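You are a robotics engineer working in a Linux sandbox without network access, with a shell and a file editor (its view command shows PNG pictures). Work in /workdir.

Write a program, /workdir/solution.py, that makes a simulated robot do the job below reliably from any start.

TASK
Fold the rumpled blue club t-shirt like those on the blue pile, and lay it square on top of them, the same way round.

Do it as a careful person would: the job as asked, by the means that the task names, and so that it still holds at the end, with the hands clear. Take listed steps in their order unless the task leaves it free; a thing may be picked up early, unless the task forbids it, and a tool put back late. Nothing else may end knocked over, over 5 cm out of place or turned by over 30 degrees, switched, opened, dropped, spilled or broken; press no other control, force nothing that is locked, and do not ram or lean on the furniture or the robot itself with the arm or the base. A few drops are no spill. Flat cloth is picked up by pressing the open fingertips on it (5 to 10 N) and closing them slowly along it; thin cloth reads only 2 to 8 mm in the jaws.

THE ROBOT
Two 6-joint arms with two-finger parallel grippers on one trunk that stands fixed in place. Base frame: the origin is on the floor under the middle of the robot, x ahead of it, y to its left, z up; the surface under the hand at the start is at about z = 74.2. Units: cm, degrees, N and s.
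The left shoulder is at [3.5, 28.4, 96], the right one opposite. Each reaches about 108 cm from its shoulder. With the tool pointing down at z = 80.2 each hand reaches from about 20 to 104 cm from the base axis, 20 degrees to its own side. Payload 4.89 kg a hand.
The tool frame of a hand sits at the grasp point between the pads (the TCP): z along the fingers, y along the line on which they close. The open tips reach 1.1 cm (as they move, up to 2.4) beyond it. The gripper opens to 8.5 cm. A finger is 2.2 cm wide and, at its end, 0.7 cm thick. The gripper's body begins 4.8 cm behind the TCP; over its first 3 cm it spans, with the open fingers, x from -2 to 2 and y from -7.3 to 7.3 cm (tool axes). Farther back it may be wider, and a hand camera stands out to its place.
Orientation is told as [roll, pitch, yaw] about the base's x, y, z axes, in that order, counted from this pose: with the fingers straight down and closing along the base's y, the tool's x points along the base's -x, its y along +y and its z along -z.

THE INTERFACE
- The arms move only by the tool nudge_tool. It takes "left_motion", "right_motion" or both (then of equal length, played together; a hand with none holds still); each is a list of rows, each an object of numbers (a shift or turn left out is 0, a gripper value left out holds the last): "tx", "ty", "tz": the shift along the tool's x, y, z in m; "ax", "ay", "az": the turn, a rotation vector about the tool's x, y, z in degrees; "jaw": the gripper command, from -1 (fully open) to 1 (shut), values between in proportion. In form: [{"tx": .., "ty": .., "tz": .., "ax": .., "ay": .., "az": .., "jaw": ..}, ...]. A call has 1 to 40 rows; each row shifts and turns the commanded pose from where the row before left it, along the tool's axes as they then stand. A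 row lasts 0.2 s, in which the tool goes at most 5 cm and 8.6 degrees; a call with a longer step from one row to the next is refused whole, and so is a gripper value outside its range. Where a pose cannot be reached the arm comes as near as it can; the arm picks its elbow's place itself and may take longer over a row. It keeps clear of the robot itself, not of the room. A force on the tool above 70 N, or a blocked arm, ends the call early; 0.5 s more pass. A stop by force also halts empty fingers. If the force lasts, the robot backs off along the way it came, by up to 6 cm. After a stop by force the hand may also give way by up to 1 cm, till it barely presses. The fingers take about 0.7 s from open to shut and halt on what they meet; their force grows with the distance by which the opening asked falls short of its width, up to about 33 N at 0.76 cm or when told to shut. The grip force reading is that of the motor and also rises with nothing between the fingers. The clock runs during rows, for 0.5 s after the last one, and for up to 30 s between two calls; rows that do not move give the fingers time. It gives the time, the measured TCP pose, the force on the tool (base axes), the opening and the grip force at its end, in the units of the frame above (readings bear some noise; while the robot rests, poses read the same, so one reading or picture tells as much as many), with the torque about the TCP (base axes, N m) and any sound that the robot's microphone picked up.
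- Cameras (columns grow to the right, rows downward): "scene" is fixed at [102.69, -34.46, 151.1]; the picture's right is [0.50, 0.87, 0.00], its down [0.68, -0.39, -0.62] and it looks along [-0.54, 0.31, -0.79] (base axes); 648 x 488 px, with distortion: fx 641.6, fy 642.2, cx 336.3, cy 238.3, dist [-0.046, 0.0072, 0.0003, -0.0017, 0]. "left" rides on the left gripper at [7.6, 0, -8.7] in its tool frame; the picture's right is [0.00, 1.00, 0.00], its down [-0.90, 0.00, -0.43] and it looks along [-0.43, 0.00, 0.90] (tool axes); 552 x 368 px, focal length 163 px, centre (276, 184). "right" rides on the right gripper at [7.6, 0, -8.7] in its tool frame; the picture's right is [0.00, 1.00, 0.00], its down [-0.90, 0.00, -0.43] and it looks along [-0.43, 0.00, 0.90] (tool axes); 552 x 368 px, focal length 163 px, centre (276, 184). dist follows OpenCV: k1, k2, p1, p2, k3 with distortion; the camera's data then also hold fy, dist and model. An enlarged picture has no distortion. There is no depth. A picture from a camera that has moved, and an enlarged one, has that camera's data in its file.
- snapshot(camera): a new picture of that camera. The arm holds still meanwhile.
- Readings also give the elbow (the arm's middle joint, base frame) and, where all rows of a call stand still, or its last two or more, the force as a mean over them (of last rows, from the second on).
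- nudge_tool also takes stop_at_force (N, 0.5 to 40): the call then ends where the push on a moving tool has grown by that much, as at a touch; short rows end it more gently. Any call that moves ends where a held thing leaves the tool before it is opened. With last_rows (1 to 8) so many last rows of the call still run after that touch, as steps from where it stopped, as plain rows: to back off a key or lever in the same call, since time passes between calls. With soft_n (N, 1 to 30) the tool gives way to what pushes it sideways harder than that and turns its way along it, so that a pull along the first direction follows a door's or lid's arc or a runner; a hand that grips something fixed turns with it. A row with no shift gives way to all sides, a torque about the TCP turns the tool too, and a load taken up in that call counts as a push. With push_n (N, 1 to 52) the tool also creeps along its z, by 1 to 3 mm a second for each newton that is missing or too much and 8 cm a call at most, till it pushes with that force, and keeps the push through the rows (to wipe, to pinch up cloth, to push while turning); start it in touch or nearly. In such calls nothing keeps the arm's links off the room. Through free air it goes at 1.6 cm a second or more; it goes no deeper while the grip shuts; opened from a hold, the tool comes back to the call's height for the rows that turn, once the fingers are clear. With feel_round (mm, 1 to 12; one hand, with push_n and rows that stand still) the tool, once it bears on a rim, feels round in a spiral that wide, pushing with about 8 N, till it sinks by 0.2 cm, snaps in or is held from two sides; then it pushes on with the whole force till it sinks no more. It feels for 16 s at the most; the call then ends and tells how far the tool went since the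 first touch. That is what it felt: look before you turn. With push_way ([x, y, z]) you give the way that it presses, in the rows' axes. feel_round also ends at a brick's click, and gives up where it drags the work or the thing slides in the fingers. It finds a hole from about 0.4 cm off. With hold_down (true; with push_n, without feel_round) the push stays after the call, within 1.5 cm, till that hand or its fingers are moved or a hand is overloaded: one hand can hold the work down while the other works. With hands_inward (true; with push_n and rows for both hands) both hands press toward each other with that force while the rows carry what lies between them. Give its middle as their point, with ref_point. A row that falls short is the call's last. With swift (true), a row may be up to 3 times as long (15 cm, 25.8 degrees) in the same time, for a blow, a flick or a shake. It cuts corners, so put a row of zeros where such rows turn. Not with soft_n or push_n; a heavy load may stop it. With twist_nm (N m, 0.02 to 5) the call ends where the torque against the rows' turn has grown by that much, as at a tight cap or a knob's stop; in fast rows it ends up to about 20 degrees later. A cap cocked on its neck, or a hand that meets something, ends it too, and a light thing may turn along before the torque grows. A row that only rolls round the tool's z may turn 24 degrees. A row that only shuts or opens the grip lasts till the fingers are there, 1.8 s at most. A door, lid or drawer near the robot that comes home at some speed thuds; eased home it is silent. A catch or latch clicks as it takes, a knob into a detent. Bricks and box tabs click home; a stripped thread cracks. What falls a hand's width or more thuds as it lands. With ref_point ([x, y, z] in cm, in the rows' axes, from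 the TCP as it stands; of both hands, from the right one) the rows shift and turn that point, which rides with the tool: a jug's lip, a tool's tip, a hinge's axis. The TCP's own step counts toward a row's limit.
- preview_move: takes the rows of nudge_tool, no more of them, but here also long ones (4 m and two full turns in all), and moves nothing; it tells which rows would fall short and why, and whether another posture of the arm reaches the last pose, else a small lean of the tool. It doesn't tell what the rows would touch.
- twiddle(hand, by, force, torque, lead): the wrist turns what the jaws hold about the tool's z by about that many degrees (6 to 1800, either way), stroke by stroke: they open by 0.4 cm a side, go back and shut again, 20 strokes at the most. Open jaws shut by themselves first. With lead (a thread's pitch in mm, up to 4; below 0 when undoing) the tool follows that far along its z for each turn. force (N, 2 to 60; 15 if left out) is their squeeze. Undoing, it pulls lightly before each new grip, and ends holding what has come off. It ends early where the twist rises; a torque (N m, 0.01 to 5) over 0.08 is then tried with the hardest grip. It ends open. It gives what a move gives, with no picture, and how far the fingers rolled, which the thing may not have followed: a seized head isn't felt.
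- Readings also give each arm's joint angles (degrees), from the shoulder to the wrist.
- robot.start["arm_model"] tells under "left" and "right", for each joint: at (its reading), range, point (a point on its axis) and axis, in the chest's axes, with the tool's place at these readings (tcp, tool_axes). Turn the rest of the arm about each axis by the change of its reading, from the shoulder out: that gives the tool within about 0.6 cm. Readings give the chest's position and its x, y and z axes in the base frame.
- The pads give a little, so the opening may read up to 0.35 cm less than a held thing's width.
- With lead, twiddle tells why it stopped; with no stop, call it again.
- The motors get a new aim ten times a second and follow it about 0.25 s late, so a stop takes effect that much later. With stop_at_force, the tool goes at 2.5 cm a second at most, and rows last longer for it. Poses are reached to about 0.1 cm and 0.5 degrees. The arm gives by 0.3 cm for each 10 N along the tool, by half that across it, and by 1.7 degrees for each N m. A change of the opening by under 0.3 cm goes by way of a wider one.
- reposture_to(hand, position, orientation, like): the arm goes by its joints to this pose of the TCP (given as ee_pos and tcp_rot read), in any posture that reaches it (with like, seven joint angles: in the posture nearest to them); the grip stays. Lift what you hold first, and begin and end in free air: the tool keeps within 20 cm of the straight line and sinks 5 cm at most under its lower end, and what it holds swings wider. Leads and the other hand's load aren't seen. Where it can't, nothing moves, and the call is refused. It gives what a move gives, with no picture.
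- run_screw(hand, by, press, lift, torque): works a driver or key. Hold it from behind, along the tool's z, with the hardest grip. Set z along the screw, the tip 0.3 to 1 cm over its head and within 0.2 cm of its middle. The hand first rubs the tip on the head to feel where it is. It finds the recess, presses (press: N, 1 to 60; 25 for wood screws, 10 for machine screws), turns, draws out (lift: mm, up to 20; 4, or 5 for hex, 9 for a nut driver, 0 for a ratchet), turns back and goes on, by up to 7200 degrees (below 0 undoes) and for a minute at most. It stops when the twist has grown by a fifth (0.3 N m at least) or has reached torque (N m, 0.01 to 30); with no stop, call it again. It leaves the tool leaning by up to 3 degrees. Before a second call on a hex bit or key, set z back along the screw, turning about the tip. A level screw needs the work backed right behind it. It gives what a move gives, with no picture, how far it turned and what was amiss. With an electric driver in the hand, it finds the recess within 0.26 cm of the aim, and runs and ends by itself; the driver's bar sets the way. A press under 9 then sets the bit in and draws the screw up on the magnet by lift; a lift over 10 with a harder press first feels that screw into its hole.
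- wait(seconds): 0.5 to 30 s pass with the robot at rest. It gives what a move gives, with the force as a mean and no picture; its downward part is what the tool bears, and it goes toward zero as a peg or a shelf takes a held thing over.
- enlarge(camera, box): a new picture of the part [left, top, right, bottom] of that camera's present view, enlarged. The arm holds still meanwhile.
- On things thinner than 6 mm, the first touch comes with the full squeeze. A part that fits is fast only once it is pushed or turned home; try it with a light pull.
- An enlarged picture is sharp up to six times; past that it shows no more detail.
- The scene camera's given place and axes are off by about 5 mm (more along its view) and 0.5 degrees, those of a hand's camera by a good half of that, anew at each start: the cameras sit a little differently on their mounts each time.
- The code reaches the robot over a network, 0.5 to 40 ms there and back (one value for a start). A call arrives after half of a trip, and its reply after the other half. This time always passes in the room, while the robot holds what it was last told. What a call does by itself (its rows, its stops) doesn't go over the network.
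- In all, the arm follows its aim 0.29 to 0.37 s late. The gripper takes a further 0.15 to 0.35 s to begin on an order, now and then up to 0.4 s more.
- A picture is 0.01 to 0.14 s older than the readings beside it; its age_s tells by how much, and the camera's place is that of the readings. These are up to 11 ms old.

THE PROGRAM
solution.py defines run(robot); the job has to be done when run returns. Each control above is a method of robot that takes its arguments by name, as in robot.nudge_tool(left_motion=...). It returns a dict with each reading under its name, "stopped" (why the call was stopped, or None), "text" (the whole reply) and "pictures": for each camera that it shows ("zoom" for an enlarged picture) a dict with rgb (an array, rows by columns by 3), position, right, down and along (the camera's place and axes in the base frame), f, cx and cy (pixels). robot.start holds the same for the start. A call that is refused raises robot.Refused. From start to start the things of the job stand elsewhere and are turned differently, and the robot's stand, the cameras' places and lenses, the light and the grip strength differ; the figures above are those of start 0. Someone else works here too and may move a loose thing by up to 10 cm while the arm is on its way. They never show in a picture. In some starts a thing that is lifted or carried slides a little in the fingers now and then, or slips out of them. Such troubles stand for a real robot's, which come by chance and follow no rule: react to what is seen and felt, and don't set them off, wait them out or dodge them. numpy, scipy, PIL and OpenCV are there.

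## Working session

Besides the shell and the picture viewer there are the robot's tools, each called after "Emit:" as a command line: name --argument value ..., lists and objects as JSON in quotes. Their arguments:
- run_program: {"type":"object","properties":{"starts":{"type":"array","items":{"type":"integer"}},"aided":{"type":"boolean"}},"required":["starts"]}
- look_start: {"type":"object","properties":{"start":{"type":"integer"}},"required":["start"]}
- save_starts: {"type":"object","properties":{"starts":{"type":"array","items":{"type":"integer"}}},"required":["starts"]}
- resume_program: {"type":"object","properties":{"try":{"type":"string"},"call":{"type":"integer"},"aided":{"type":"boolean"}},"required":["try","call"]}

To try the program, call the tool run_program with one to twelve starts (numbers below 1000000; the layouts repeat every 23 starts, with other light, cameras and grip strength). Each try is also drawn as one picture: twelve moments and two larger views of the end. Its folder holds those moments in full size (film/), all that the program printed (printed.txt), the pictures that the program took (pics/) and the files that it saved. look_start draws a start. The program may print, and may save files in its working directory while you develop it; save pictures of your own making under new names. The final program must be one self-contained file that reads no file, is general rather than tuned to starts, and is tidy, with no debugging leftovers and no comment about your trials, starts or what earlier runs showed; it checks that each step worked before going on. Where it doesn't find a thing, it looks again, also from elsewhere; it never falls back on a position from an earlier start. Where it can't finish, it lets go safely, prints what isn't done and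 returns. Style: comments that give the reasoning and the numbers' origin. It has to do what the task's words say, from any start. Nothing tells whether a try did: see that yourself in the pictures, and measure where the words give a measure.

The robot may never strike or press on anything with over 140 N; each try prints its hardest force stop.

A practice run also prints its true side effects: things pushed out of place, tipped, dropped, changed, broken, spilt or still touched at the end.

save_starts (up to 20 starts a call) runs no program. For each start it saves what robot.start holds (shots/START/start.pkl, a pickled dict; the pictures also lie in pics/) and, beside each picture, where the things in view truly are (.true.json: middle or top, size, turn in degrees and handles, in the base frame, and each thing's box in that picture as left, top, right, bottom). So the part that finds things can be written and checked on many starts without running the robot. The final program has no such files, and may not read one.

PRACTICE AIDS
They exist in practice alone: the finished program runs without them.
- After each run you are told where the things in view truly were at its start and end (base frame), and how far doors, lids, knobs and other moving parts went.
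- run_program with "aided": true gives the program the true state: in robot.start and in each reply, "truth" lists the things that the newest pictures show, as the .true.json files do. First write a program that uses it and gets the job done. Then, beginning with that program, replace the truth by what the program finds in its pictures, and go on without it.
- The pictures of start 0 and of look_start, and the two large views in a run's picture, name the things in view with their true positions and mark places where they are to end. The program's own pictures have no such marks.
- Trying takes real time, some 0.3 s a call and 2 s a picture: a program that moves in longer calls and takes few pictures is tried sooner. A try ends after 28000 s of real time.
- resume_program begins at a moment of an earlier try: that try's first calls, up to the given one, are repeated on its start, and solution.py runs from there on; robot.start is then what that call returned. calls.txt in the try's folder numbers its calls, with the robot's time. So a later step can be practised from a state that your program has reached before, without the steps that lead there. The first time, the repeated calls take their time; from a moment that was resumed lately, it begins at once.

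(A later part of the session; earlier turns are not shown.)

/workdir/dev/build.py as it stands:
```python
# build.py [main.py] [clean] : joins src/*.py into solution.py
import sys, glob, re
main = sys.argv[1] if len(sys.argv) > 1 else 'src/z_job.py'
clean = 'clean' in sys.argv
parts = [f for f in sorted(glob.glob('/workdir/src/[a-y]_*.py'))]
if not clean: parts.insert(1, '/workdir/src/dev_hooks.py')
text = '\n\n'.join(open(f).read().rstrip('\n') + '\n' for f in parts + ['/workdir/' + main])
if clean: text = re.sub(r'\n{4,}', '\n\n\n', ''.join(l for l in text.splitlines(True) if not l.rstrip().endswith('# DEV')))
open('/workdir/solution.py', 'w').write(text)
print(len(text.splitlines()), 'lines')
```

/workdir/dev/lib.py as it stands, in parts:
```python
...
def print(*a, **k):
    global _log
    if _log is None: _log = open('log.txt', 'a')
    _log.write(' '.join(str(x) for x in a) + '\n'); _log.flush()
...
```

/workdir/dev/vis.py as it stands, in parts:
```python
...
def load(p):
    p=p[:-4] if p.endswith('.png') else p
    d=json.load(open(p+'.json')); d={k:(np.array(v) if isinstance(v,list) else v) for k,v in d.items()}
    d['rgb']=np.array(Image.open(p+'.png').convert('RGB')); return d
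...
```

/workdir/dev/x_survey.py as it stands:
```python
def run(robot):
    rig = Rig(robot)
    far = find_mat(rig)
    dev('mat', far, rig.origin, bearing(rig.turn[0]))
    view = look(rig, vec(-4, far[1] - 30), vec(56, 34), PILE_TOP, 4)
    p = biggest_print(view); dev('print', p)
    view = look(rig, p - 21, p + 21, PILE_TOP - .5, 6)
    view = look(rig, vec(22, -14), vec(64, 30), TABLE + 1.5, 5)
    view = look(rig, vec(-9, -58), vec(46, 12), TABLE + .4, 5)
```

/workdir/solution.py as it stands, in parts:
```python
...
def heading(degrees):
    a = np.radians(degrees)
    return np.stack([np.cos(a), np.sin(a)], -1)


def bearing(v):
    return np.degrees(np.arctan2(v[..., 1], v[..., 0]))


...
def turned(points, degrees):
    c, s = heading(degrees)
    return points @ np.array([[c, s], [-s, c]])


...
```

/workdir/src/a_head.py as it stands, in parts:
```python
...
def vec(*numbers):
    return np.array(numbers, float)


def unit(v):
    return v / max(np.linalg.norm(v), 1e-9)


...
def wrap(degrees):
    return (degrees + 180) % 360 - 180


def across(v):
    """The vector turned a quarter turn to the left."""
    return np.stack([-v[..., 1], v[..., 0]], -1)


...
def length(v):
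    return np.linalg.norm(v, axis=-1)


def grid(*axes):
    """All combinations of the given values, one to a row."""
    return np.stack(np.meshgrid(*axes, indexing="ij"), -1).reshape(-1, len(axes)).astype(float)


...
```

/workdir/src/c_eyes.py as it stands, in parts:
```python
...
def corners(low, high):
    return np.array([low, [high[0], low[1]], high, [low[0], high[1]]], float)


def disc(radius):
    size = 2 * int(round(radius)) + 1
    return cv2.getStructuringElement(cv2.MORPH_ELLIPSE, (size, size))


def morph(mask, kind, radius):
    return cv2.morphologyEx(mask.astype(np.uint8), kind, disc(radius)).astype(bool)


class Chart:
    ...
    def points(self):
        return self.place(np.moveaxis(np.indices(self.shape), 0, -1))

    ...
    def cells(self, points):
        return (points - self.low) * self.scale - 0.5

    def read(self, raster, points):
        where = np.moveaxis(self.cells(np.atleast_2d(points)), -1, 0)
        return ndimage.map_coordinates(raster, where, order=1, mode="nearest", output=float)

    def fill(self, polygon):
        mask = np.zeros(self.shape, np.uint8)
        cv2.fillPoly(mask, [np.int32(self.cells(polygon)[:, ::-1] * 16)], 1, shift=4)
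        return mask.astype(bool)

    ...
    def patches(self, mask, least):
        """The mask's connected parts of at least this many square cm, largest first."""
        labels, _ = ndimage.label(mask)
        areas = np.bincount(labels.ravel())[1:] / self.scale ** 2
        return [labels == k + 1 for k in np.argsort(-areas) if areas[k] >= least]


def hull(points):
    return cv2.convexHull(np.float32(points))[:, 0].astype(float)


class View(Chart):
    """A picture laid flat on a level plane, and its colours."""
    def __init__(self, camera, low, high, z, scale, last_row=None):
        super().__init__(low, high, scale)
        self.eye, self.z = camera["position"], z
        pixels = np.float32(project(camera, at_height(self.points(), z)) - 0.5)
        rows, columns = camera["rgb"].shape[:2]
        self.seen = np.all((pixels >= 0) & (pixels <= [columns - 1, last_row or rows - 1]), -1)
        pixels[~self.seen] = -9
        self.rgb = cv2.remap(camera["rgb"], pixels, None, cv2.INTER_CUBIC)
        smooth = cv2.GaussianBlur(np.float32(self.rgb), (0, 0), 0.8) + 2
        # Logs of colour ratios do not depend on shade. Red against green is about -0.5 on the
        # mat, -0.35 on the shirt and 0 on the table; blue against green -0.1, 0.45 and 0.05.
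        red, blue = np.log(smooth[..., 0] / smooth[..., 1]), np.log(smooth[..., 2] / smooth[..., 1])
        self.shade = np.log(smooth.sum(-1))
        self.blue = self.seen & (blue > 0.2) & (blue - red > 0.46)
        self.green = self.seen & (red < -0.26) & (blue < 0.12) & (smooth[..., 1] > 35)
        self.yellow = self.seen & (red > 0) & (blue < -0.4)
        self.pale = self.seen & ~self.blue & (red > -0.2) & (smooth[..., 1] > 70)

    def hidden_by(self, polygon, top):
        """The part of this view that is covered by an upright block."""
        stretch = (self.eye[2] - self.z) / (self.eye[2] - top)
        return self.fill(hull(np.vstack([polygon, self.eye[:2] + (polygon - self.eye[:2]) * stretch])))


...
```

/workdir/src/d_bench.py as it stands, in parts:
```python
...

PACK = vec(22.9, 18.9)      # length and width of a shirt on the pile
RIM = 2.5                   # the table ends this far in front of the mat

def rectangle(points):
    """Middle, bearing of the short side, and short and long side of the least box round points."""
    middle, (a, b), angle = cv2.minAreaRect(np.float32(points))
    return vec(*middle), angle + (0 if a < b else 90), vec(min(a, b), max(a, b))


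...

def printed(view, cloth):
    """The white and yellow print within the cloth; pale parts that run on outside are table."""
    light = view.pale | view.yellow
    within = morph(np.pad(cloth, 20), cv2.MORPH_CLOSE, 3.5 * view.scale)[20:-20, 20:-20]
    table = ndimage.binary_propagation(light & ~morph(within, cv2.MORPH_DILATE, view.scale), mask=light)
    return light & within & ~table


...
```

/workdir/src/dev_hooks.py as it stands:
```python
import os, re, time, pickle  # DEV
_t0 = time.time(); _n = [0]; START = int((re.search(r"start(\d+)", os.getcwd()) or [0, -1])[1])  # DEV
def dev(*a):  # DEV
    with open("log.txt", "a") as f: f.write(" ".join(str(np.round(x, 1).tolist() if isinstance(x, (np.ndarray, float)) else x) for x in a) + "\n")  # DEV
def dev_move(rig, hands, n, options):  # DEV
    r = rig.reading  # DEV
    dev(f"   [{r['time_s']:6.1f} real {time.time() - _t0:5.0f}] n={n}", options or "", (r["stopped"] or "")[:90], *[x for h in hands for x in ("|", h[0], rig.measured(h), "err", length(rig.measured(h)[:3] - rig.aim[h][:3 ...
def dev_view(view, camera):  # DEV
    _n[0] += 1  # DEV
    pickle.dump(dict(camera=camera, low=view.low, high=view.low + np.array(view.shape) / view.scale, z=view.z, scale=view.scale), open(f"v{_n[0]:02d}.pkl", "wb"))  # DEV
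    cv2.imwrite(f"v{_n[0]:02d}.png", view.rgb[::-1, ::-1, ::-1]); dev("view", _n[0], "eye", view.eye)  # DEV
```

View /workdir/dev/m.png

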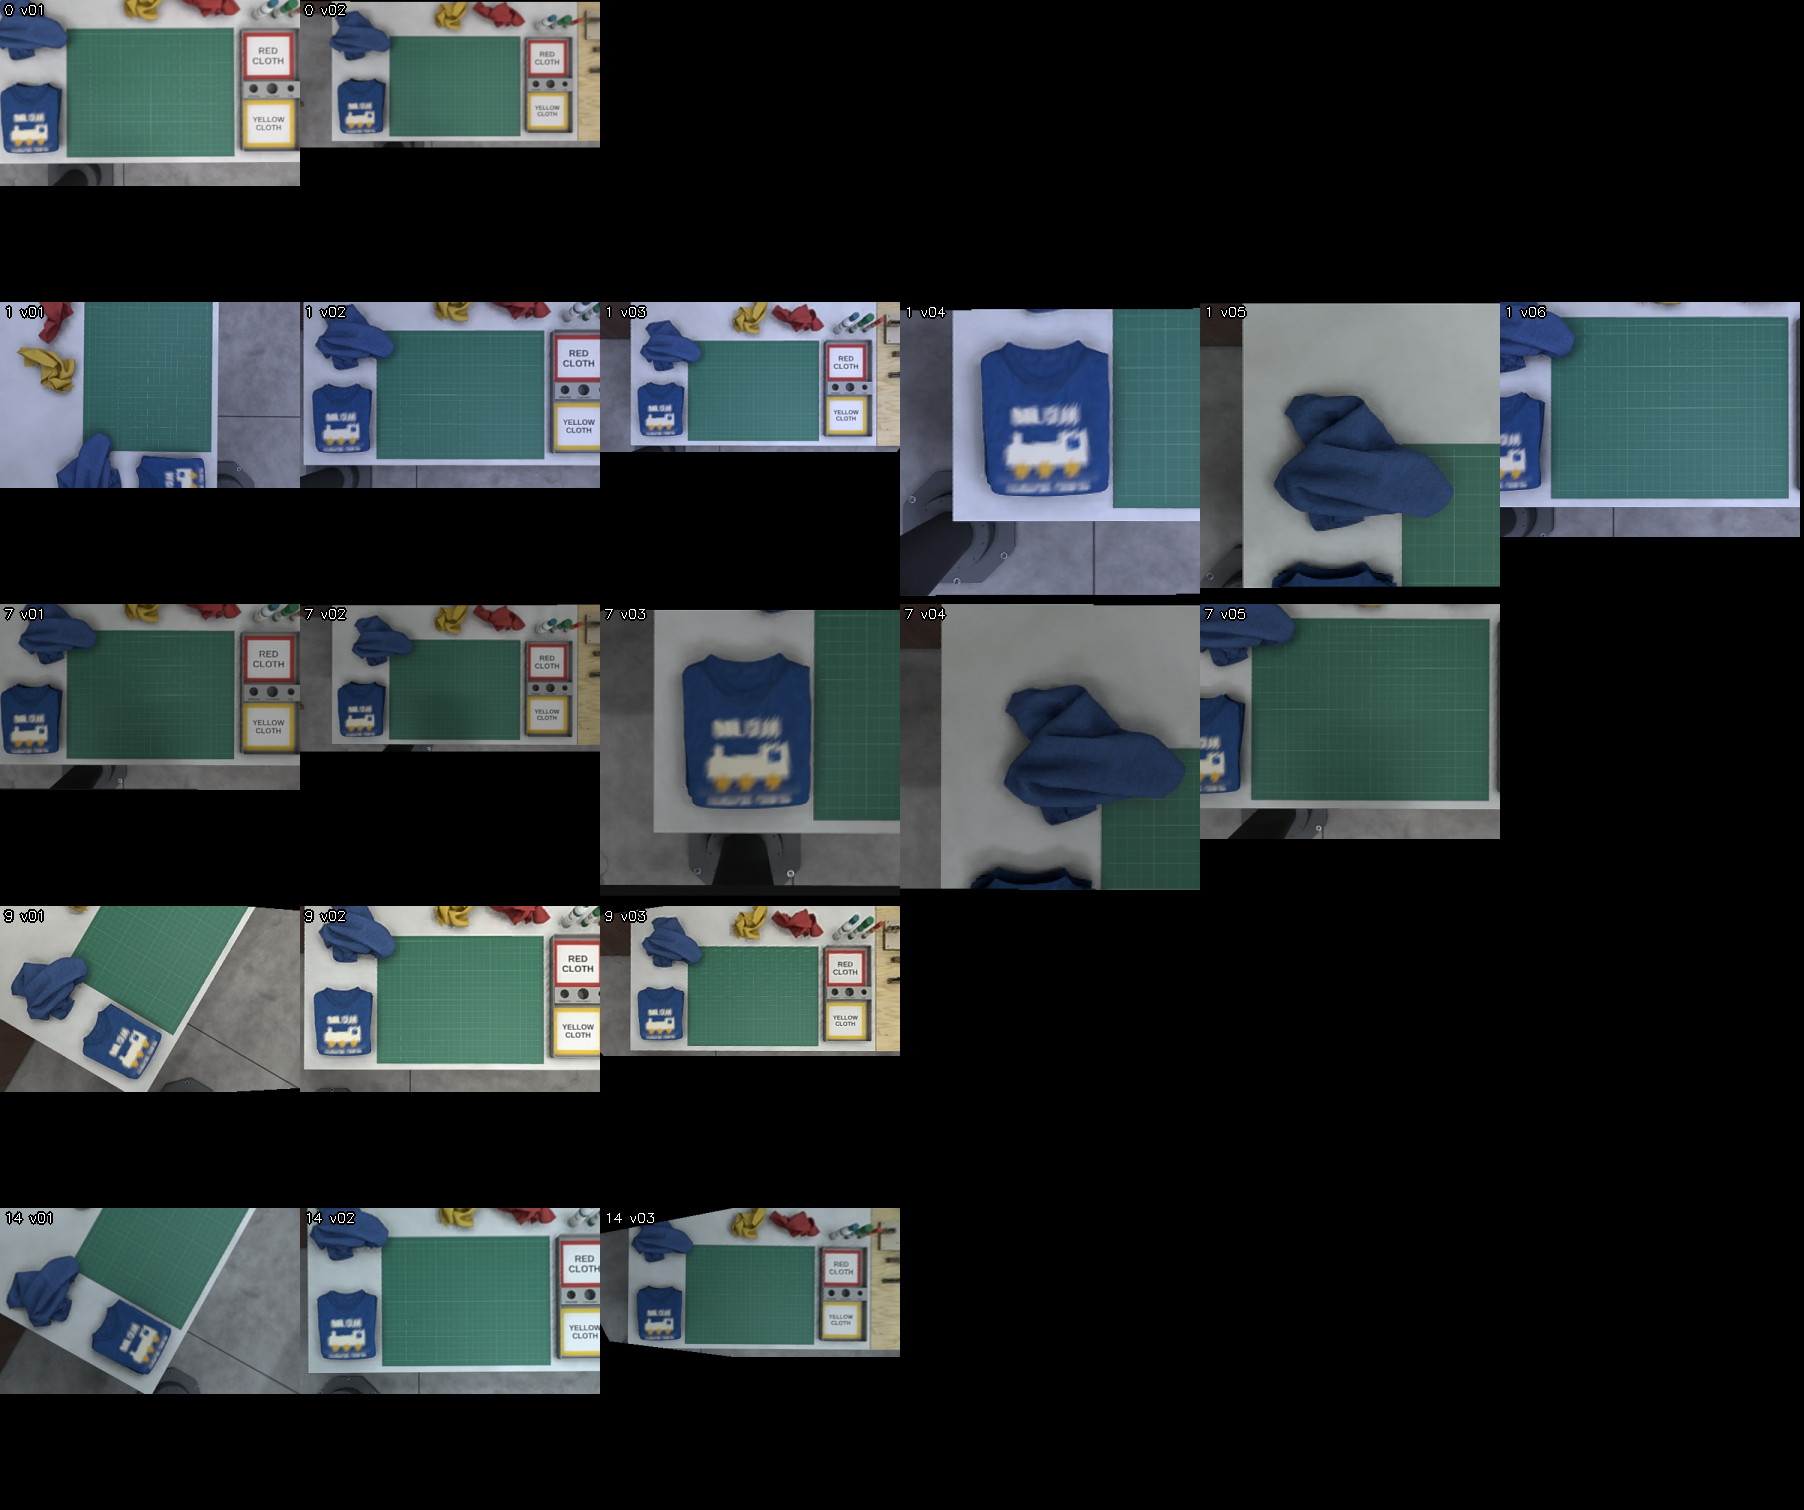

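```bash
cd /workdir/src; python3 - <<'E'
import re
s=open('c_eyes.py').read()
old=s[s.index("        # Logs of colour ratios"):s.index("    def hidden_by")]
new='''        # Logs of colour ratios do not depend on shade. Red against green is about -0.5 on the
        # mat, -0.35 on the shirt and 0 on the table; blue against green -0.1, 0.45 and 0.05.
        red, blue = np.log(smooth[..., 0] / smooth[..., 1]), np.log(smooth[..., 2] / smooth[..., 1])
        self.green = self.seen & (red < -0.28) & (blue < 0.16) & (smooth[..., 1] > 30)
        if self.green.sum() > 60 * scale ** 2:      # the mat tells this camera's colour cast
            red -= np.median(red[self.green]) + 0.52
            blue -= np.median(blue[self.green]) + 0.10
        self.shade = np.log(smooth.sum(-1))
        self.blue = self.seen & (blue > 0.19) & (blue - red > 0.42)
        self.yellow = self.seen & (red > 0) & (blue < -0.35)
        self.pale = self.seen & ~self.blue & (red > -0.22) & (smooth[..., 1] > 50)

'''
open('c_eyes.py','w').write(s.replace(old,new))
s=open('d_bench.py').read()
s=s[:s.index("def printed")]+'''def with_print(view, blue):
    """The cloth with its print filled in, and the print alone. The print's widest part is
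    5 cm across; pale bays that open to the outside are table, not print."""
    light = view.pale | view.yellow
    pad = 4 * view.scale
    closed = morph(np.pad(blue, pad), cv2.MORPH_CLOSE, 2.8 * view.scale)[pad:-pad, pad:-pad]
    closed = ndimage.binary_fill_holes(closed)
    table = light & ~morph(closed, cv2.MORPH_DILATE, view.scale)
    table = ndimage.binary_dilation(table, mask=light, iterations=3 * view.scale)
    marks = light & closed & ~table
    return ndimage.binary_fill_holes(morph(blue | marks, cv2.MORPH_CLOSE, 1)), marks


class Pile:
    """Where the top shirt of the pile lies; `way` points from its fold to its collar."""

    def __init__(self, middle, way):
        self.middle, self.way = middle, way

    def outline(self, margin=0.0):
        half = PACK / 2 + margin
        return self.middle + turned(corners(-half, half), bearing(self.way))

    def outside(self, points):
        return np.max(np.abs(turned(points - self.middle, -bearing(self.way))) - PACK / 2, -1)


def wheels(view):
    """The places of the trains in the view: yellow wheels with blue cloth close around."""
    size = 7 * view.scale
    among_blue = cv2.blur(np.float32(view.blue), (size, size)) > 0.25
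    marks = view.yellow & among_blue & with_print(view, view.blue)[1]
    groups = view.patches(morph(marks, cv2.MORPH_CLOSE, 2 * view.scale), 3)
    return [view.points()[group].mean(0) for group in groups]


def pack_at(view, place):
    """The folded shirt whose wheels are at this place, or None if there is no such thing."""
    cloth, marks = with_print(view, view.blue)
    cloth = morph(cloth, cv2.MORPH_OPEN, view.scale)
    for patch in view.patches(cloth, 250):
        if view.read(patch, place)[0] > 0.5:
            outline = view.outline(patch)
            middle, angle, size = rectangle(outline)
            if np.abs(size[::-1] - PACK).max() < 3.5:
                way = heading(angle + 90)
                return Pile(middle, way * np.sign(way @ (middle - place)))
    return None
'''
open('d_bench.py','w').write(s)
E
cd /workdir; cat > dev/off.py <<'E'
import sys, os, glob, pickle, re, json, numpy as np, cv2
sys.path.insert(0,'/workdir'); os.chdir('/workdir')
import solution as S
from PIL import Image
S.dev=lambda *a: None
def view(f, **k):
    d=pickle.load(open(f,'rb')); d.update(k); return S.View(d['camera'], d['low'], d['high'], d['z'], d['scale'])
def px(v,p): c=v.cells(np.atleast_2d(p)); return np.int32(np.round(np.c_[v.shape[1]-1-c[:,1], v.shape[0]-1-c[:,0]]))
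def img(v): return np.ascontiguousarray(v.rgb[::-1,::-1])
def sheet(ims, cols, out='dev/m.png', W=None):
    if W: ims=[cv2.resize(a,(W,int(a.shape[0]*W/a.shape[1])),interpolation=cv2.INTER_AREA) for a in ims]
    H=max(a.shape[0] for a in ims); W=max(a.shape[1] for a in ims)
    ims=[np.pad(a,((0,H-a.shape[0]+2),(0,W-a.shape[1]+2),(0,0))) for a in ims]
    while len(ims)%cols: ims.append(ims[0]*0)
    Image.fromarray(np.vstack([np.hstack(ims[i:i+cols]) for i in range(0,len(ims),cols)])).save(out)
def label(im,t,row=0):
    cv2.putText(im,t,(3,13+14*row),0,0.42,(0,0,0),3);cv2.putText(im,t,(3,13+14*row),0,0.42,(255,255,255),1)
E
python3 dev/build.py dev/x_survey.py; python3 - <<'E'
import sys; sys.path.insert(0,'/workdir/dev')
from off import *
ims=[]
for d in sorted(glob.glob('runs/008_*')):
    fs=sorted(glob.glob(d+'/v*.pkl'))
    if len(fs)>4: fs=fs[-4:-2]
    else: fs=fs[-1:]
    for f in fs:
        v=view(f); w=S.wheels(v); p=[S.pack_at(v,q) for q in w]
        print(f,np.round(w,1),[(k.middle.round(1),S.bearing(k.way).round(1)) if k else None for k in p])
        c,m=S.with_print(v,v.blue); im=img(v); im[m[::-1,::-1]]=(255,0,255); e=c&~S.morph(c,cv2.MORPH_ERODE,1); im[e[::-1,::-1]]=(255,255,0); ims.append(im)
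sheet(ims,4)
E
```

```text
579 lines
runs/008_start0/v02.pkl [] []
runs/008_start1/v03.pkl [] []
runs/008_start1/v04.pkl [] []
runs/008_start10/v02.pkl [] []
runs/008_start13/v02.pkl [] []
runs/008_start14/v03.pkl [] []
runs/008_start19/v03.pkl [] []
runs/008_start2/v02.pkl [] []
runs/008_start3/v03.pkl [] []
runs/008_start4/v02.pkl [] []
runs/008_start5/v03.pkl [] []
runs/008_start7/v02.pkl [] []
runs/008_start7/v03.pkl [] []
runs/008_start9/v03.pkl [] []
```

View /workdir/dev/m.png

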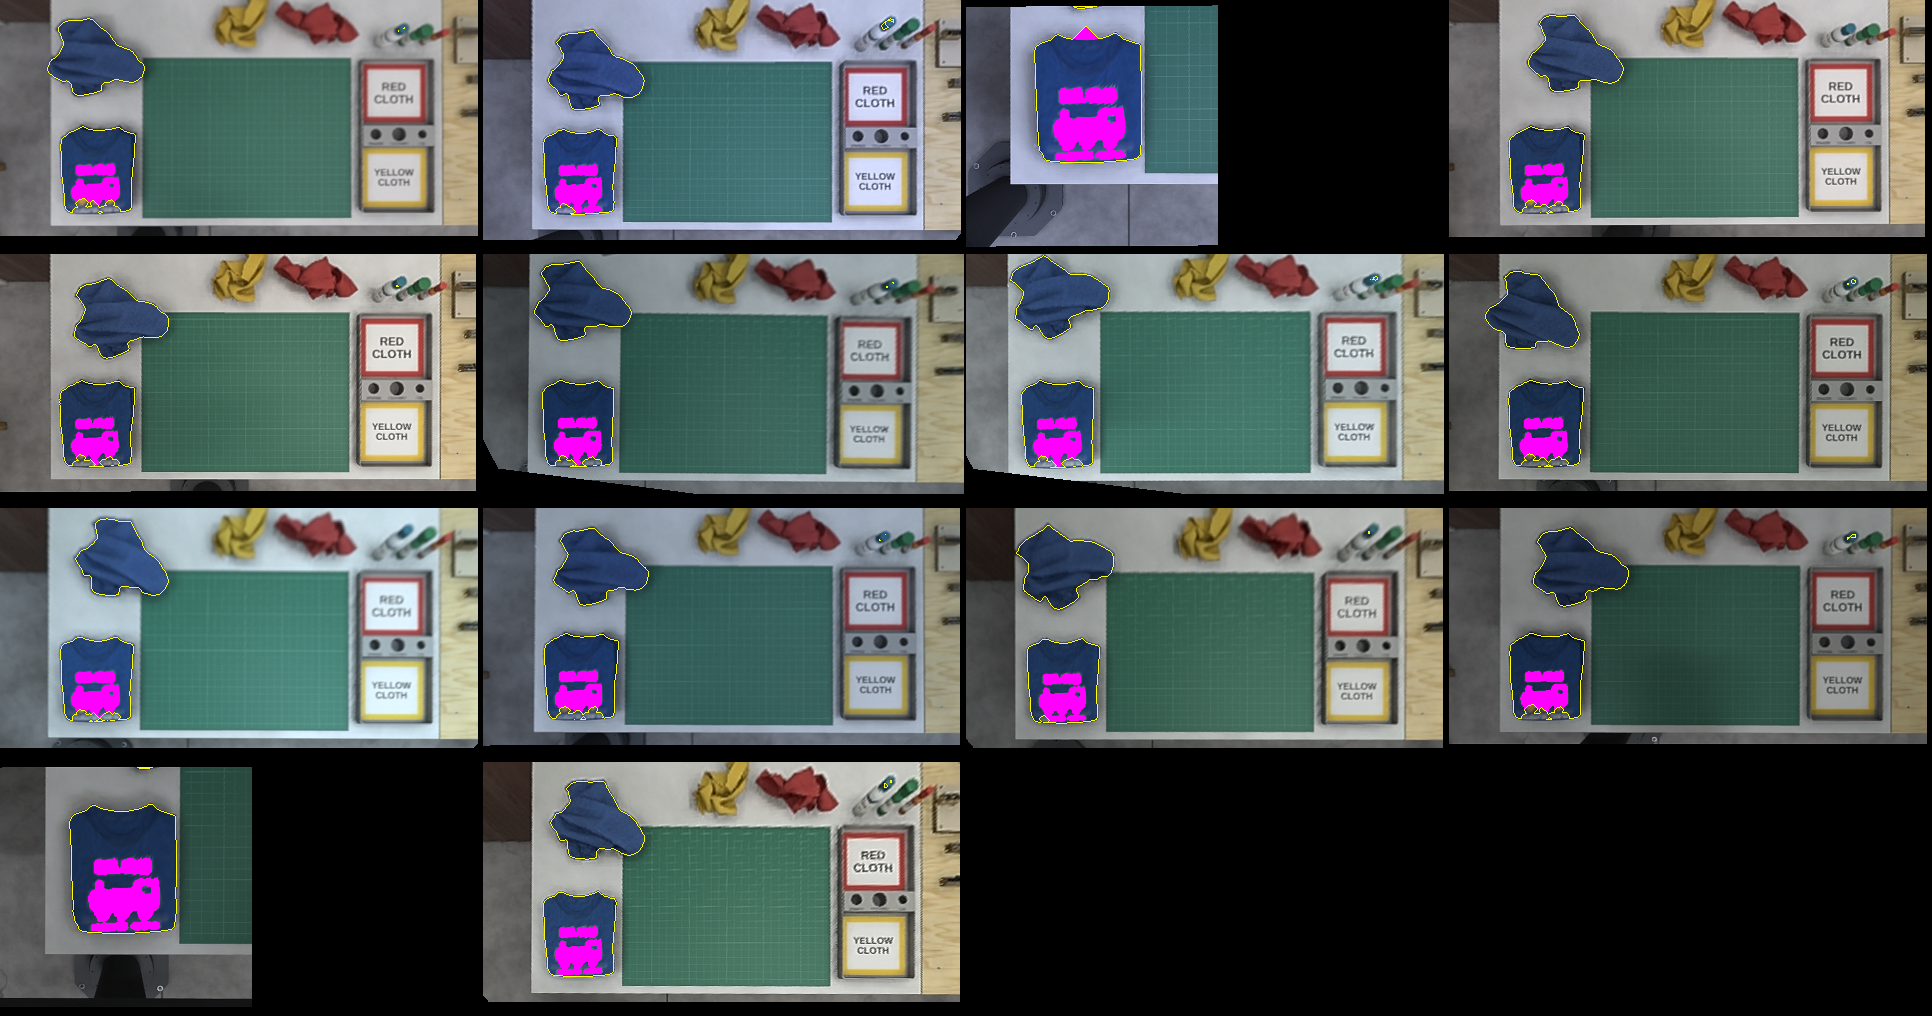

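```bash
cd /workdir/src; python3 - <<'E'
s=open('d_bench.py').read()
s=s[:s.index("def with_print")].rstrip()+"\n"
s=s.replace("PACK = vec(22.9, 18.9)      # length and width of a shirt on the pile\n","")
open('e_bench.py','w').write(s)
import os; os.remove('d_bench.py')
E
cat > d_shirt.py <<'E'
# ---------------------------------------------------------------- the shirt
# The pattern was measured in pictures of the shirt lying flat. Its origin is the shirt's middle,
# with x towards the collar and y across.

NECK, HEM, FLANK = 22.0, -22.0, 15.5
HALF = np.array([(20.5, 0), (20.9, 3), (NECK, 5.3), (18.2, 12.3), (12.5, 23), (3.8, 19.2),
                 (4.6, FLANK), (HEM, FLANK)])
PRINT = vec(6.0, 0)         # middle of the train and its lettering
PRINT_AREA = 80.0
CREASE = 9.3                # the shirts on the pile are folded this far from the middle line
PACK = vec(22.9, 18.9)      # their length and width


def both_sides(half):
    return np.vstack([half, half[::-1] * [1, -1]])


class Shape(Chart):
    """A polygon with its distance field and evenly spaced points along its edge."""

    def __init__(self, polygon):
        super().__init__(polygon.min(0) - 15, polygon.max(0) + 15, 4)
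        self.mask = self.fill(polygon)
        self.field = self.outside(self.mask)
        self.edge = self.outline(self.mask)[::5]

    def distance(self, points):
        return self.read(self.field, points)


PATTERN = Shape(both_sides(HALF))
PACKED = Shape(both_sides(np.vstack([HALF[:3], (19.8, CREASE), (NECK - PACK[0], CREASE)])))


def with_print(view, blue):
    """The cloth with its print filled in, and the print alone. The print's widest part is
    5 cm across; pale bays that open to the outside are table, not print."""
    light = view.pale | view.yellow
    pad = 4 * view.scale
    closed = morph(np.pad(blue, pad), cv2.MORPH_CLOSE, 2.8 * view.scale)[pad:-pad, pad:-pad]
    closed = ndimage.binary_fill_holes(closed)
    table = light & ~morph(closed, cv2.MORPH_DILATE, view.scale)
    table = ndimage.binary_dilation(table, np.ones((3, 3)), 3 * view.scale, light)
    marks = light & closed & ~table
    return ndimage.binary_fill_holes(morph(blue | marks, cv2.MORPH_CLOSE, 1)), marks


class Cloth:
    """One patch of blue cloth in a view."""

    def __init__(self, view, mask, marks):
        self.view, self.mask, self.marks = view, mask, marks & mask
        self.points = view.points()[mask]
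        self.area = mask.sum() / view.scale ** 2
        self.print_area = self.marks.sum() / view.scale ** 2
        self.edge = view.outline(mask)[::int(0.8 * view.scale)]
        self.field = view.outside(mask)

    def distance(self, points):
        return self.view.read(self.field, points)

    def print_middle(self):
        return self.view.points()[self.marks].mean(0)

    def near(self, point, radius):
        return self.points[length(self.points - point) < radius]

    def tips(self):
        """Corners that stick out, as (corner, place to pinch it, sharpness from 0 to 1)."""
        found = []
        for corner in hull(self.edge):
            share = len(self.near(corner, 5)) / (np.pi * (5 * self.view.scale) ** 2)
            found.append((corner, self.near(corner, 3.2).mean(0), 1 - 2 * share))
        tips = []
        for tip in sorted(found, key=lambda tip: -tip[2]):
            if all(length(tip[0] - other[0]) > 5 for other in tips):
                tips.append(tip)
        return tips

    def seams(self):
        """How strongly each place looks like the edge of an upper layer: a thin dark line."""
        plain = morph(self.mask & self.view.blue, cv2.MORPH_ERODE, 0.7 * self.view.scale)
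        shade = self.view.shade
        dip = cv2.morphologyEx(shade, cv2.MORPH_BLACKHAT, disc(0.9 * self.view.scale))
        return np.where(plain, dip - np.median(dip[plain]), 0)


def cloths(view, hidden=None):
    """The patches of blue cloth in the view that could be a shirt, largest first."""
    mask, marks = with_print(view, view.blue if hidden is None else view.blue & ~hidden)
    mask = morph(mask, cv2.MORPH_OPEN, 0.4 * view.scale)
    return [Cloth(view, patch, marks) for patch in view.patches(mask, 120)]


class Pose2:
    """Where the pattern lies on the table."""

    def __init__(self, angle, middle):
        self.angle, self.middle = angle, np.asarray(middle, float)

    def place(self, points):
        return self.middle + turned(np.asarray(points, float), self.angle)

    def pattern(self, points):
        return turned(points - self.middle, -self.angle)


def settle(residuals, guess, scale=1.0):
    """Least squares that takes little notice of crumpled corners."""
    return optimize.least_squares(residuals, guess, loss="cauchy", f_scale=scale, max_nfev=25,
                                  diff_step=None, xtol=1e-3, ftol=1e-3)


def misfit(residuals):
    return float(np.sqrt(np.mean(np.minimum(np.abs(residuals), 4) ** 2)))


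def fit_pack(cloth):
    """The pose of a folded shirt in this patch, and how far its outline is off, in cm."""
    anchor = cloth.print_middle()
    edge = cloth.edge[length(cloth.edge - anchor) < 21]

    def residuals(p):
        pose = Pose2(p[0], p[1:])
        return np.r_[PACKED.distance(pose.pattern(edge)),
                     np.maximum(cloth.distance(pose.place(PACKED.edge)), 0)]

    guesses = [vec(a, *(anchor - turned(PRINT, a))) for a in range(0, 360, 10)]
    best = settle(residuals, min(guesses, key=lambda p: misfit(residuals(p))))
    return Pose2(best.x[0], best.x[1:]), misfit(best.fun)


class Fold(Pose2):
    """The pattern with one straight fold. Its middle lies by the pose; whatever is more than
    `offset` out in the direction `way` is folded over or under as a flap."""

    def __init__(self, p):
        super().__init__(p[0], p[1:3])
        self.way, self.offset = heading(p[3]), p[4]
        self.misfit, self.face_up, self.flap_on_top = np.inf, None, None

    def beyond(self, points):
        return points @ self.way - self.offset

    def mirrored(self, points):
        return points - 2 * self.beyond(points)[..., None] * self.way

    def folded(self, points):
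        points = np.asarray(points, float)
        return np.where(self.beyond(points)[..., None] > 0, self.mirrored(points), points)

    def where(self, points):
        return self.place(self.folded(points))

    def distance(self, points):
        points = self.pattern(points)
        layers = np.minimum(PATTERN.distance(points), PATTERN.distance(self.mirrored(points)))
        return np.maximum(layers, self.beyond(points))

    def clearance(self, points):
        """How far these points of the pattern lie from the other layer; below 0 they overlap."""
        return PATTERN.distance(self.mirrored(np.atleast_2d(points)))


class FoldLibrary:
    """Coarse silhouettes of all single folds, each with its fold along the raster's first row."""

    def __init__(self):
        self.cells = grid(np.arange(0.5, 48), np.arange(-29.5, 30))     # depth, along
        self.lines = [(a, c) for a in range(0, 360, 5)
                      for c in np.arange(0.5, (both_sides(HALF) @ heading(a)).max() + 1, 1.5)]
        self.masks = np.zeros((len(self.lines), len(self.cells)), np.uint8)
        for mask, (angle, offset) in zip(self.masks, self.lines):
            for sign in (-1, 1):
                points = turned(self.cells * [sign, 1] + [offset, 0], angle)
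                cells = np.clip(np.rint(PATTERN.cells(points)).astype(int), 0,
                                np.array(PATTERN.shape) - 1)
                mask |= PATTERN.mask[cells[:, 0], cells[:, 1]]

    def guesses(self, cloth, count):
        """The best matches, trying each long straight side of the patch as the fold."""
        outline = cv2.approxPolyDP(np.float32(hull(cloth.edge)), 1.2, True)[:, 0].astype(float)
        sides = sorted(zip(outline, np.roll(outline, -1, 0)), key=lambda s: -length(s[1] - s[0]))
        centre, masks, found = cloth.points.mean(0), np.float32(self.masks), []
        for start, end in sides[:5]:
            out = unit(across(end - start))
            out *= np.sign(out @ (start - centre))
            foot = centre + out * np.percentile((cloth.points - centre) @ out, 99.5)
            feet = foot + np.arange(-10, 11)[:, None] * across(out)
            spread = turned(self.cells * [-1, 1], bearing(out))
            seen = np.float32(cloth.distance(feet[:, None] + spread) < 0)
            shared = masks @ seen.T
            match = shared / (masks.sum(1)[:, None] + cloth.area - shared)
            for k in np.argsort(-match.max(1))[:40]:
                angle, offset = self.lines[k]
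                middle = feet[np.argmax(match[k])] - offset * out
                found.append((match[k].max(), vec(bearing(out) - angle, *middle, angle, offset)))
        chosen = []
        for _, p in sorted(found, key=lambda f: -f[0]):
            if all(abs(wrap(p[0] - q[0])) > 12 or length(p[1:3] - q[1:3]) > 4
                   or abs(wrap(p[3] - q[3])) > 20 for q in chosen):
                chosen.append(p)
        return chosen[:count]


def fit_fold(cloth, library):
    """The singly folded patterns that match the patch, best first."""
    def residuals(p):
        fold = Fold(p)
        return np.r_[fold.distance(cloth.edge),
                     np.maximum(cloth.distance(fold.where(PATTERN.edge)), 0)]

    folds = []
    for guess in library.guesses(cloth, 8):
        result = settle(residuals, guess)
        fold = Fold(result.x)
        fold.misfit = misfit(result.fun)
        judge_layers(fold, cloth)
        folds.append(fold)
    return sorted(folds, key=lambda fold: fold.misfit + fold.doubt)


def judge_layers(fold, cloth):
    """Decide from the print and from the layers' edges which layer is on top and which shows
    its front; `doubt` tells how badly even the best reading agrees with the print."""
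    view = cloth.view
    ink = PRINT + grid(np.arange(-5, 5.5), np.arange(-5.5, 6))
    near_print = morph(cloth.marks, cv2.MORPH_DILATE, 1.2 * view.scale)
    seen = view.read(near_print, fold.where(ink)) > 0.5
    stray = 0.0
    if cloth.print_area:
        marks = view.points()[cloth.marks][::5]
        stray = cloth.print_area * np.mean(length(marks[:, None] - fold.where(ink)).min(1) > 2.5)
    seams = ndimage.maximum_filter(cloth.seams(), 2 * view.scale)
    inner = PATTERN.edge[(fold.clearance(PATTERN.edge) < -2)
                         & (cloth.distance(fold.where(PATTERN.edge)) < -1.5)]
    lines = []
    for flap in (False, True):
        points = inner[(fold.beyond(inner) > 0) == flap]
        lines.append(np.sum(np.clip(view.read(seams, fold.where(points)), 0, 0.3) - 0.15)
                     if len(points) else 0.0)
    on_flap, bare = fold.beyond(ink) > 0, fold.clearance(ink) > 0
    readings = []
    for face_up, flap_on_top in itertools.product((False, True), repeat=2):
        shown = (on_flap != face_up) & ((on_flap == flap_on_top) | bare)
        wrong = np.sum(shown != seen) + stray
        readings.append((wrong - 3 * lines[flap_on_top], wrong, face_up, flap_on_top))
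    _, wrong, fold.face_up, fold.flap_on_top = min(readings)
    fold.doubt = max(wrong - 20, 0) / 80
E
cd /workdir; python3 dev/build.py dev/x_survey.py; cat >> dev/off.py <<'E'
def draw_fold(im, v, f):
    E=S.PATTERN.edge; top=(f.beyond(E)>0)==f.flap_on_top
    for q,t in zip(px(v,f.where(E)),top): cv2.circle(im,tuple(q),1,(255,255,0) if t else (255,60,60),-1)
    for p,c in (((S.NECK,0),(255,0,255)),((S.HEM,S.FLANK),(0,255,255)),((S.HEM,-S.FLANK),(0,255,255))): cv2.circle(im,tuple(px(v,f.where(np.array(p,float)))[0]),4,c,1)
E
cat > /tmp/t1.py <<'E'
import sys,time; sys.path.insert(0,'/workdir/dev')
from off import *
import vis
for f in ['runs/008_start1/v04.pkl','runs/008_start7/v03.pkl']+[sorted(glob.glob(d+'/v*.pkl'))[-1] for d in sorted(glob.glob('runs/008_*'))]:
    v=view(f); cs=S.cloths(v); c=max(cs,key=lambda c:c.print_area)
    if c.print_area>10: p,m=S.fit_pack(c); print(f,round(c.print_area),p.place([S.NECK-S.PACK[0]/2,0]).round(1),round(S.wrap(p.angle),1),round(m,2))
t=time.time(); L=S.FoldLibrary(); print(time.time()-t, L.masks.shape)
ims=[]
for d in sorted(glob.glob('runs/007_*'))+sorted(glob.glob('runs/006_*')):
    fs=sorted(glob.glob(d+'/pics/*zoom.png'))
    if not fs: continue
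    s=int(d.split('start')[1])%23; O={7:(27,-11.4),16:(27,-11.4),18:(27,-11.4),10:(32,-6.4),11:(32,-6.4)}[s]
    v=S.View(vis.load(fs[-1]),np.add(O,(-4,-58)),np.add(O,(50,0)),74.6,5); c=S.cloths(v)[0]
    t=time.time(); F=S.fit_fold(c,L); t=time.time()-t
    im=img(v); draw_fold(im,v,F[0]); label(im,f"{d[5:]} A{c.area:.0f} P{c.print_area:.0f} up{F[0].face_up:d} {t:.1f}s"); label(im,' '.join(f'{f.misfit:.2f}+{f.doubt:.1f}' for f in F[:3]),1); ims.append(im)
sheet(ims,6)
E
python3 /tmp/t1.py
```

```text
779 lines
runs/008_start1/v04.pkl 100 [13.3 10.5] 1.3 0.73
runs/008_start7/v03.pkl 102 [13.3 10.3] 1.2 0.74
runs/008_start0/v02.pkl 78 [13.8  9.7] -2.1 1.53
runs/008_start1/v06.pkl 34 [13.6 11.8] -1.5 1.81
runs/008_start10/v02.pkl 78 [14.   9.6] -1.5 1.31
runs/008_start13/v02.pkl 81 [14.3  9.7] -1.4 1.15
runs/008_start14/v03.pkl 83 [14.2 10.2] 0.0 1.14
runs/008_start19/v03.pkl 84 [14. 11.] 0.4 1.14
runs/008_start2/v02.pkl 81 [14.1  9.8] -1.7 1.23
runs/008_start3/v03.pkl 89 [14.2  9.8] -1.0 1.29
runs/008_start4/v02.pkl 80 [14.5  9.5] -1.0 1.32
runs/008_start5/v03.pkl 98 [13.2  9.7] -0.6 0.98
runs/008_start7/v05.pkl 32 [13.5 11.8] -2.2 1.79
runs/008_start9/v03.pkl 101 [13.2  9.8] -0.7 0.86
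0.27229762077331543 (1225, 2880)
```

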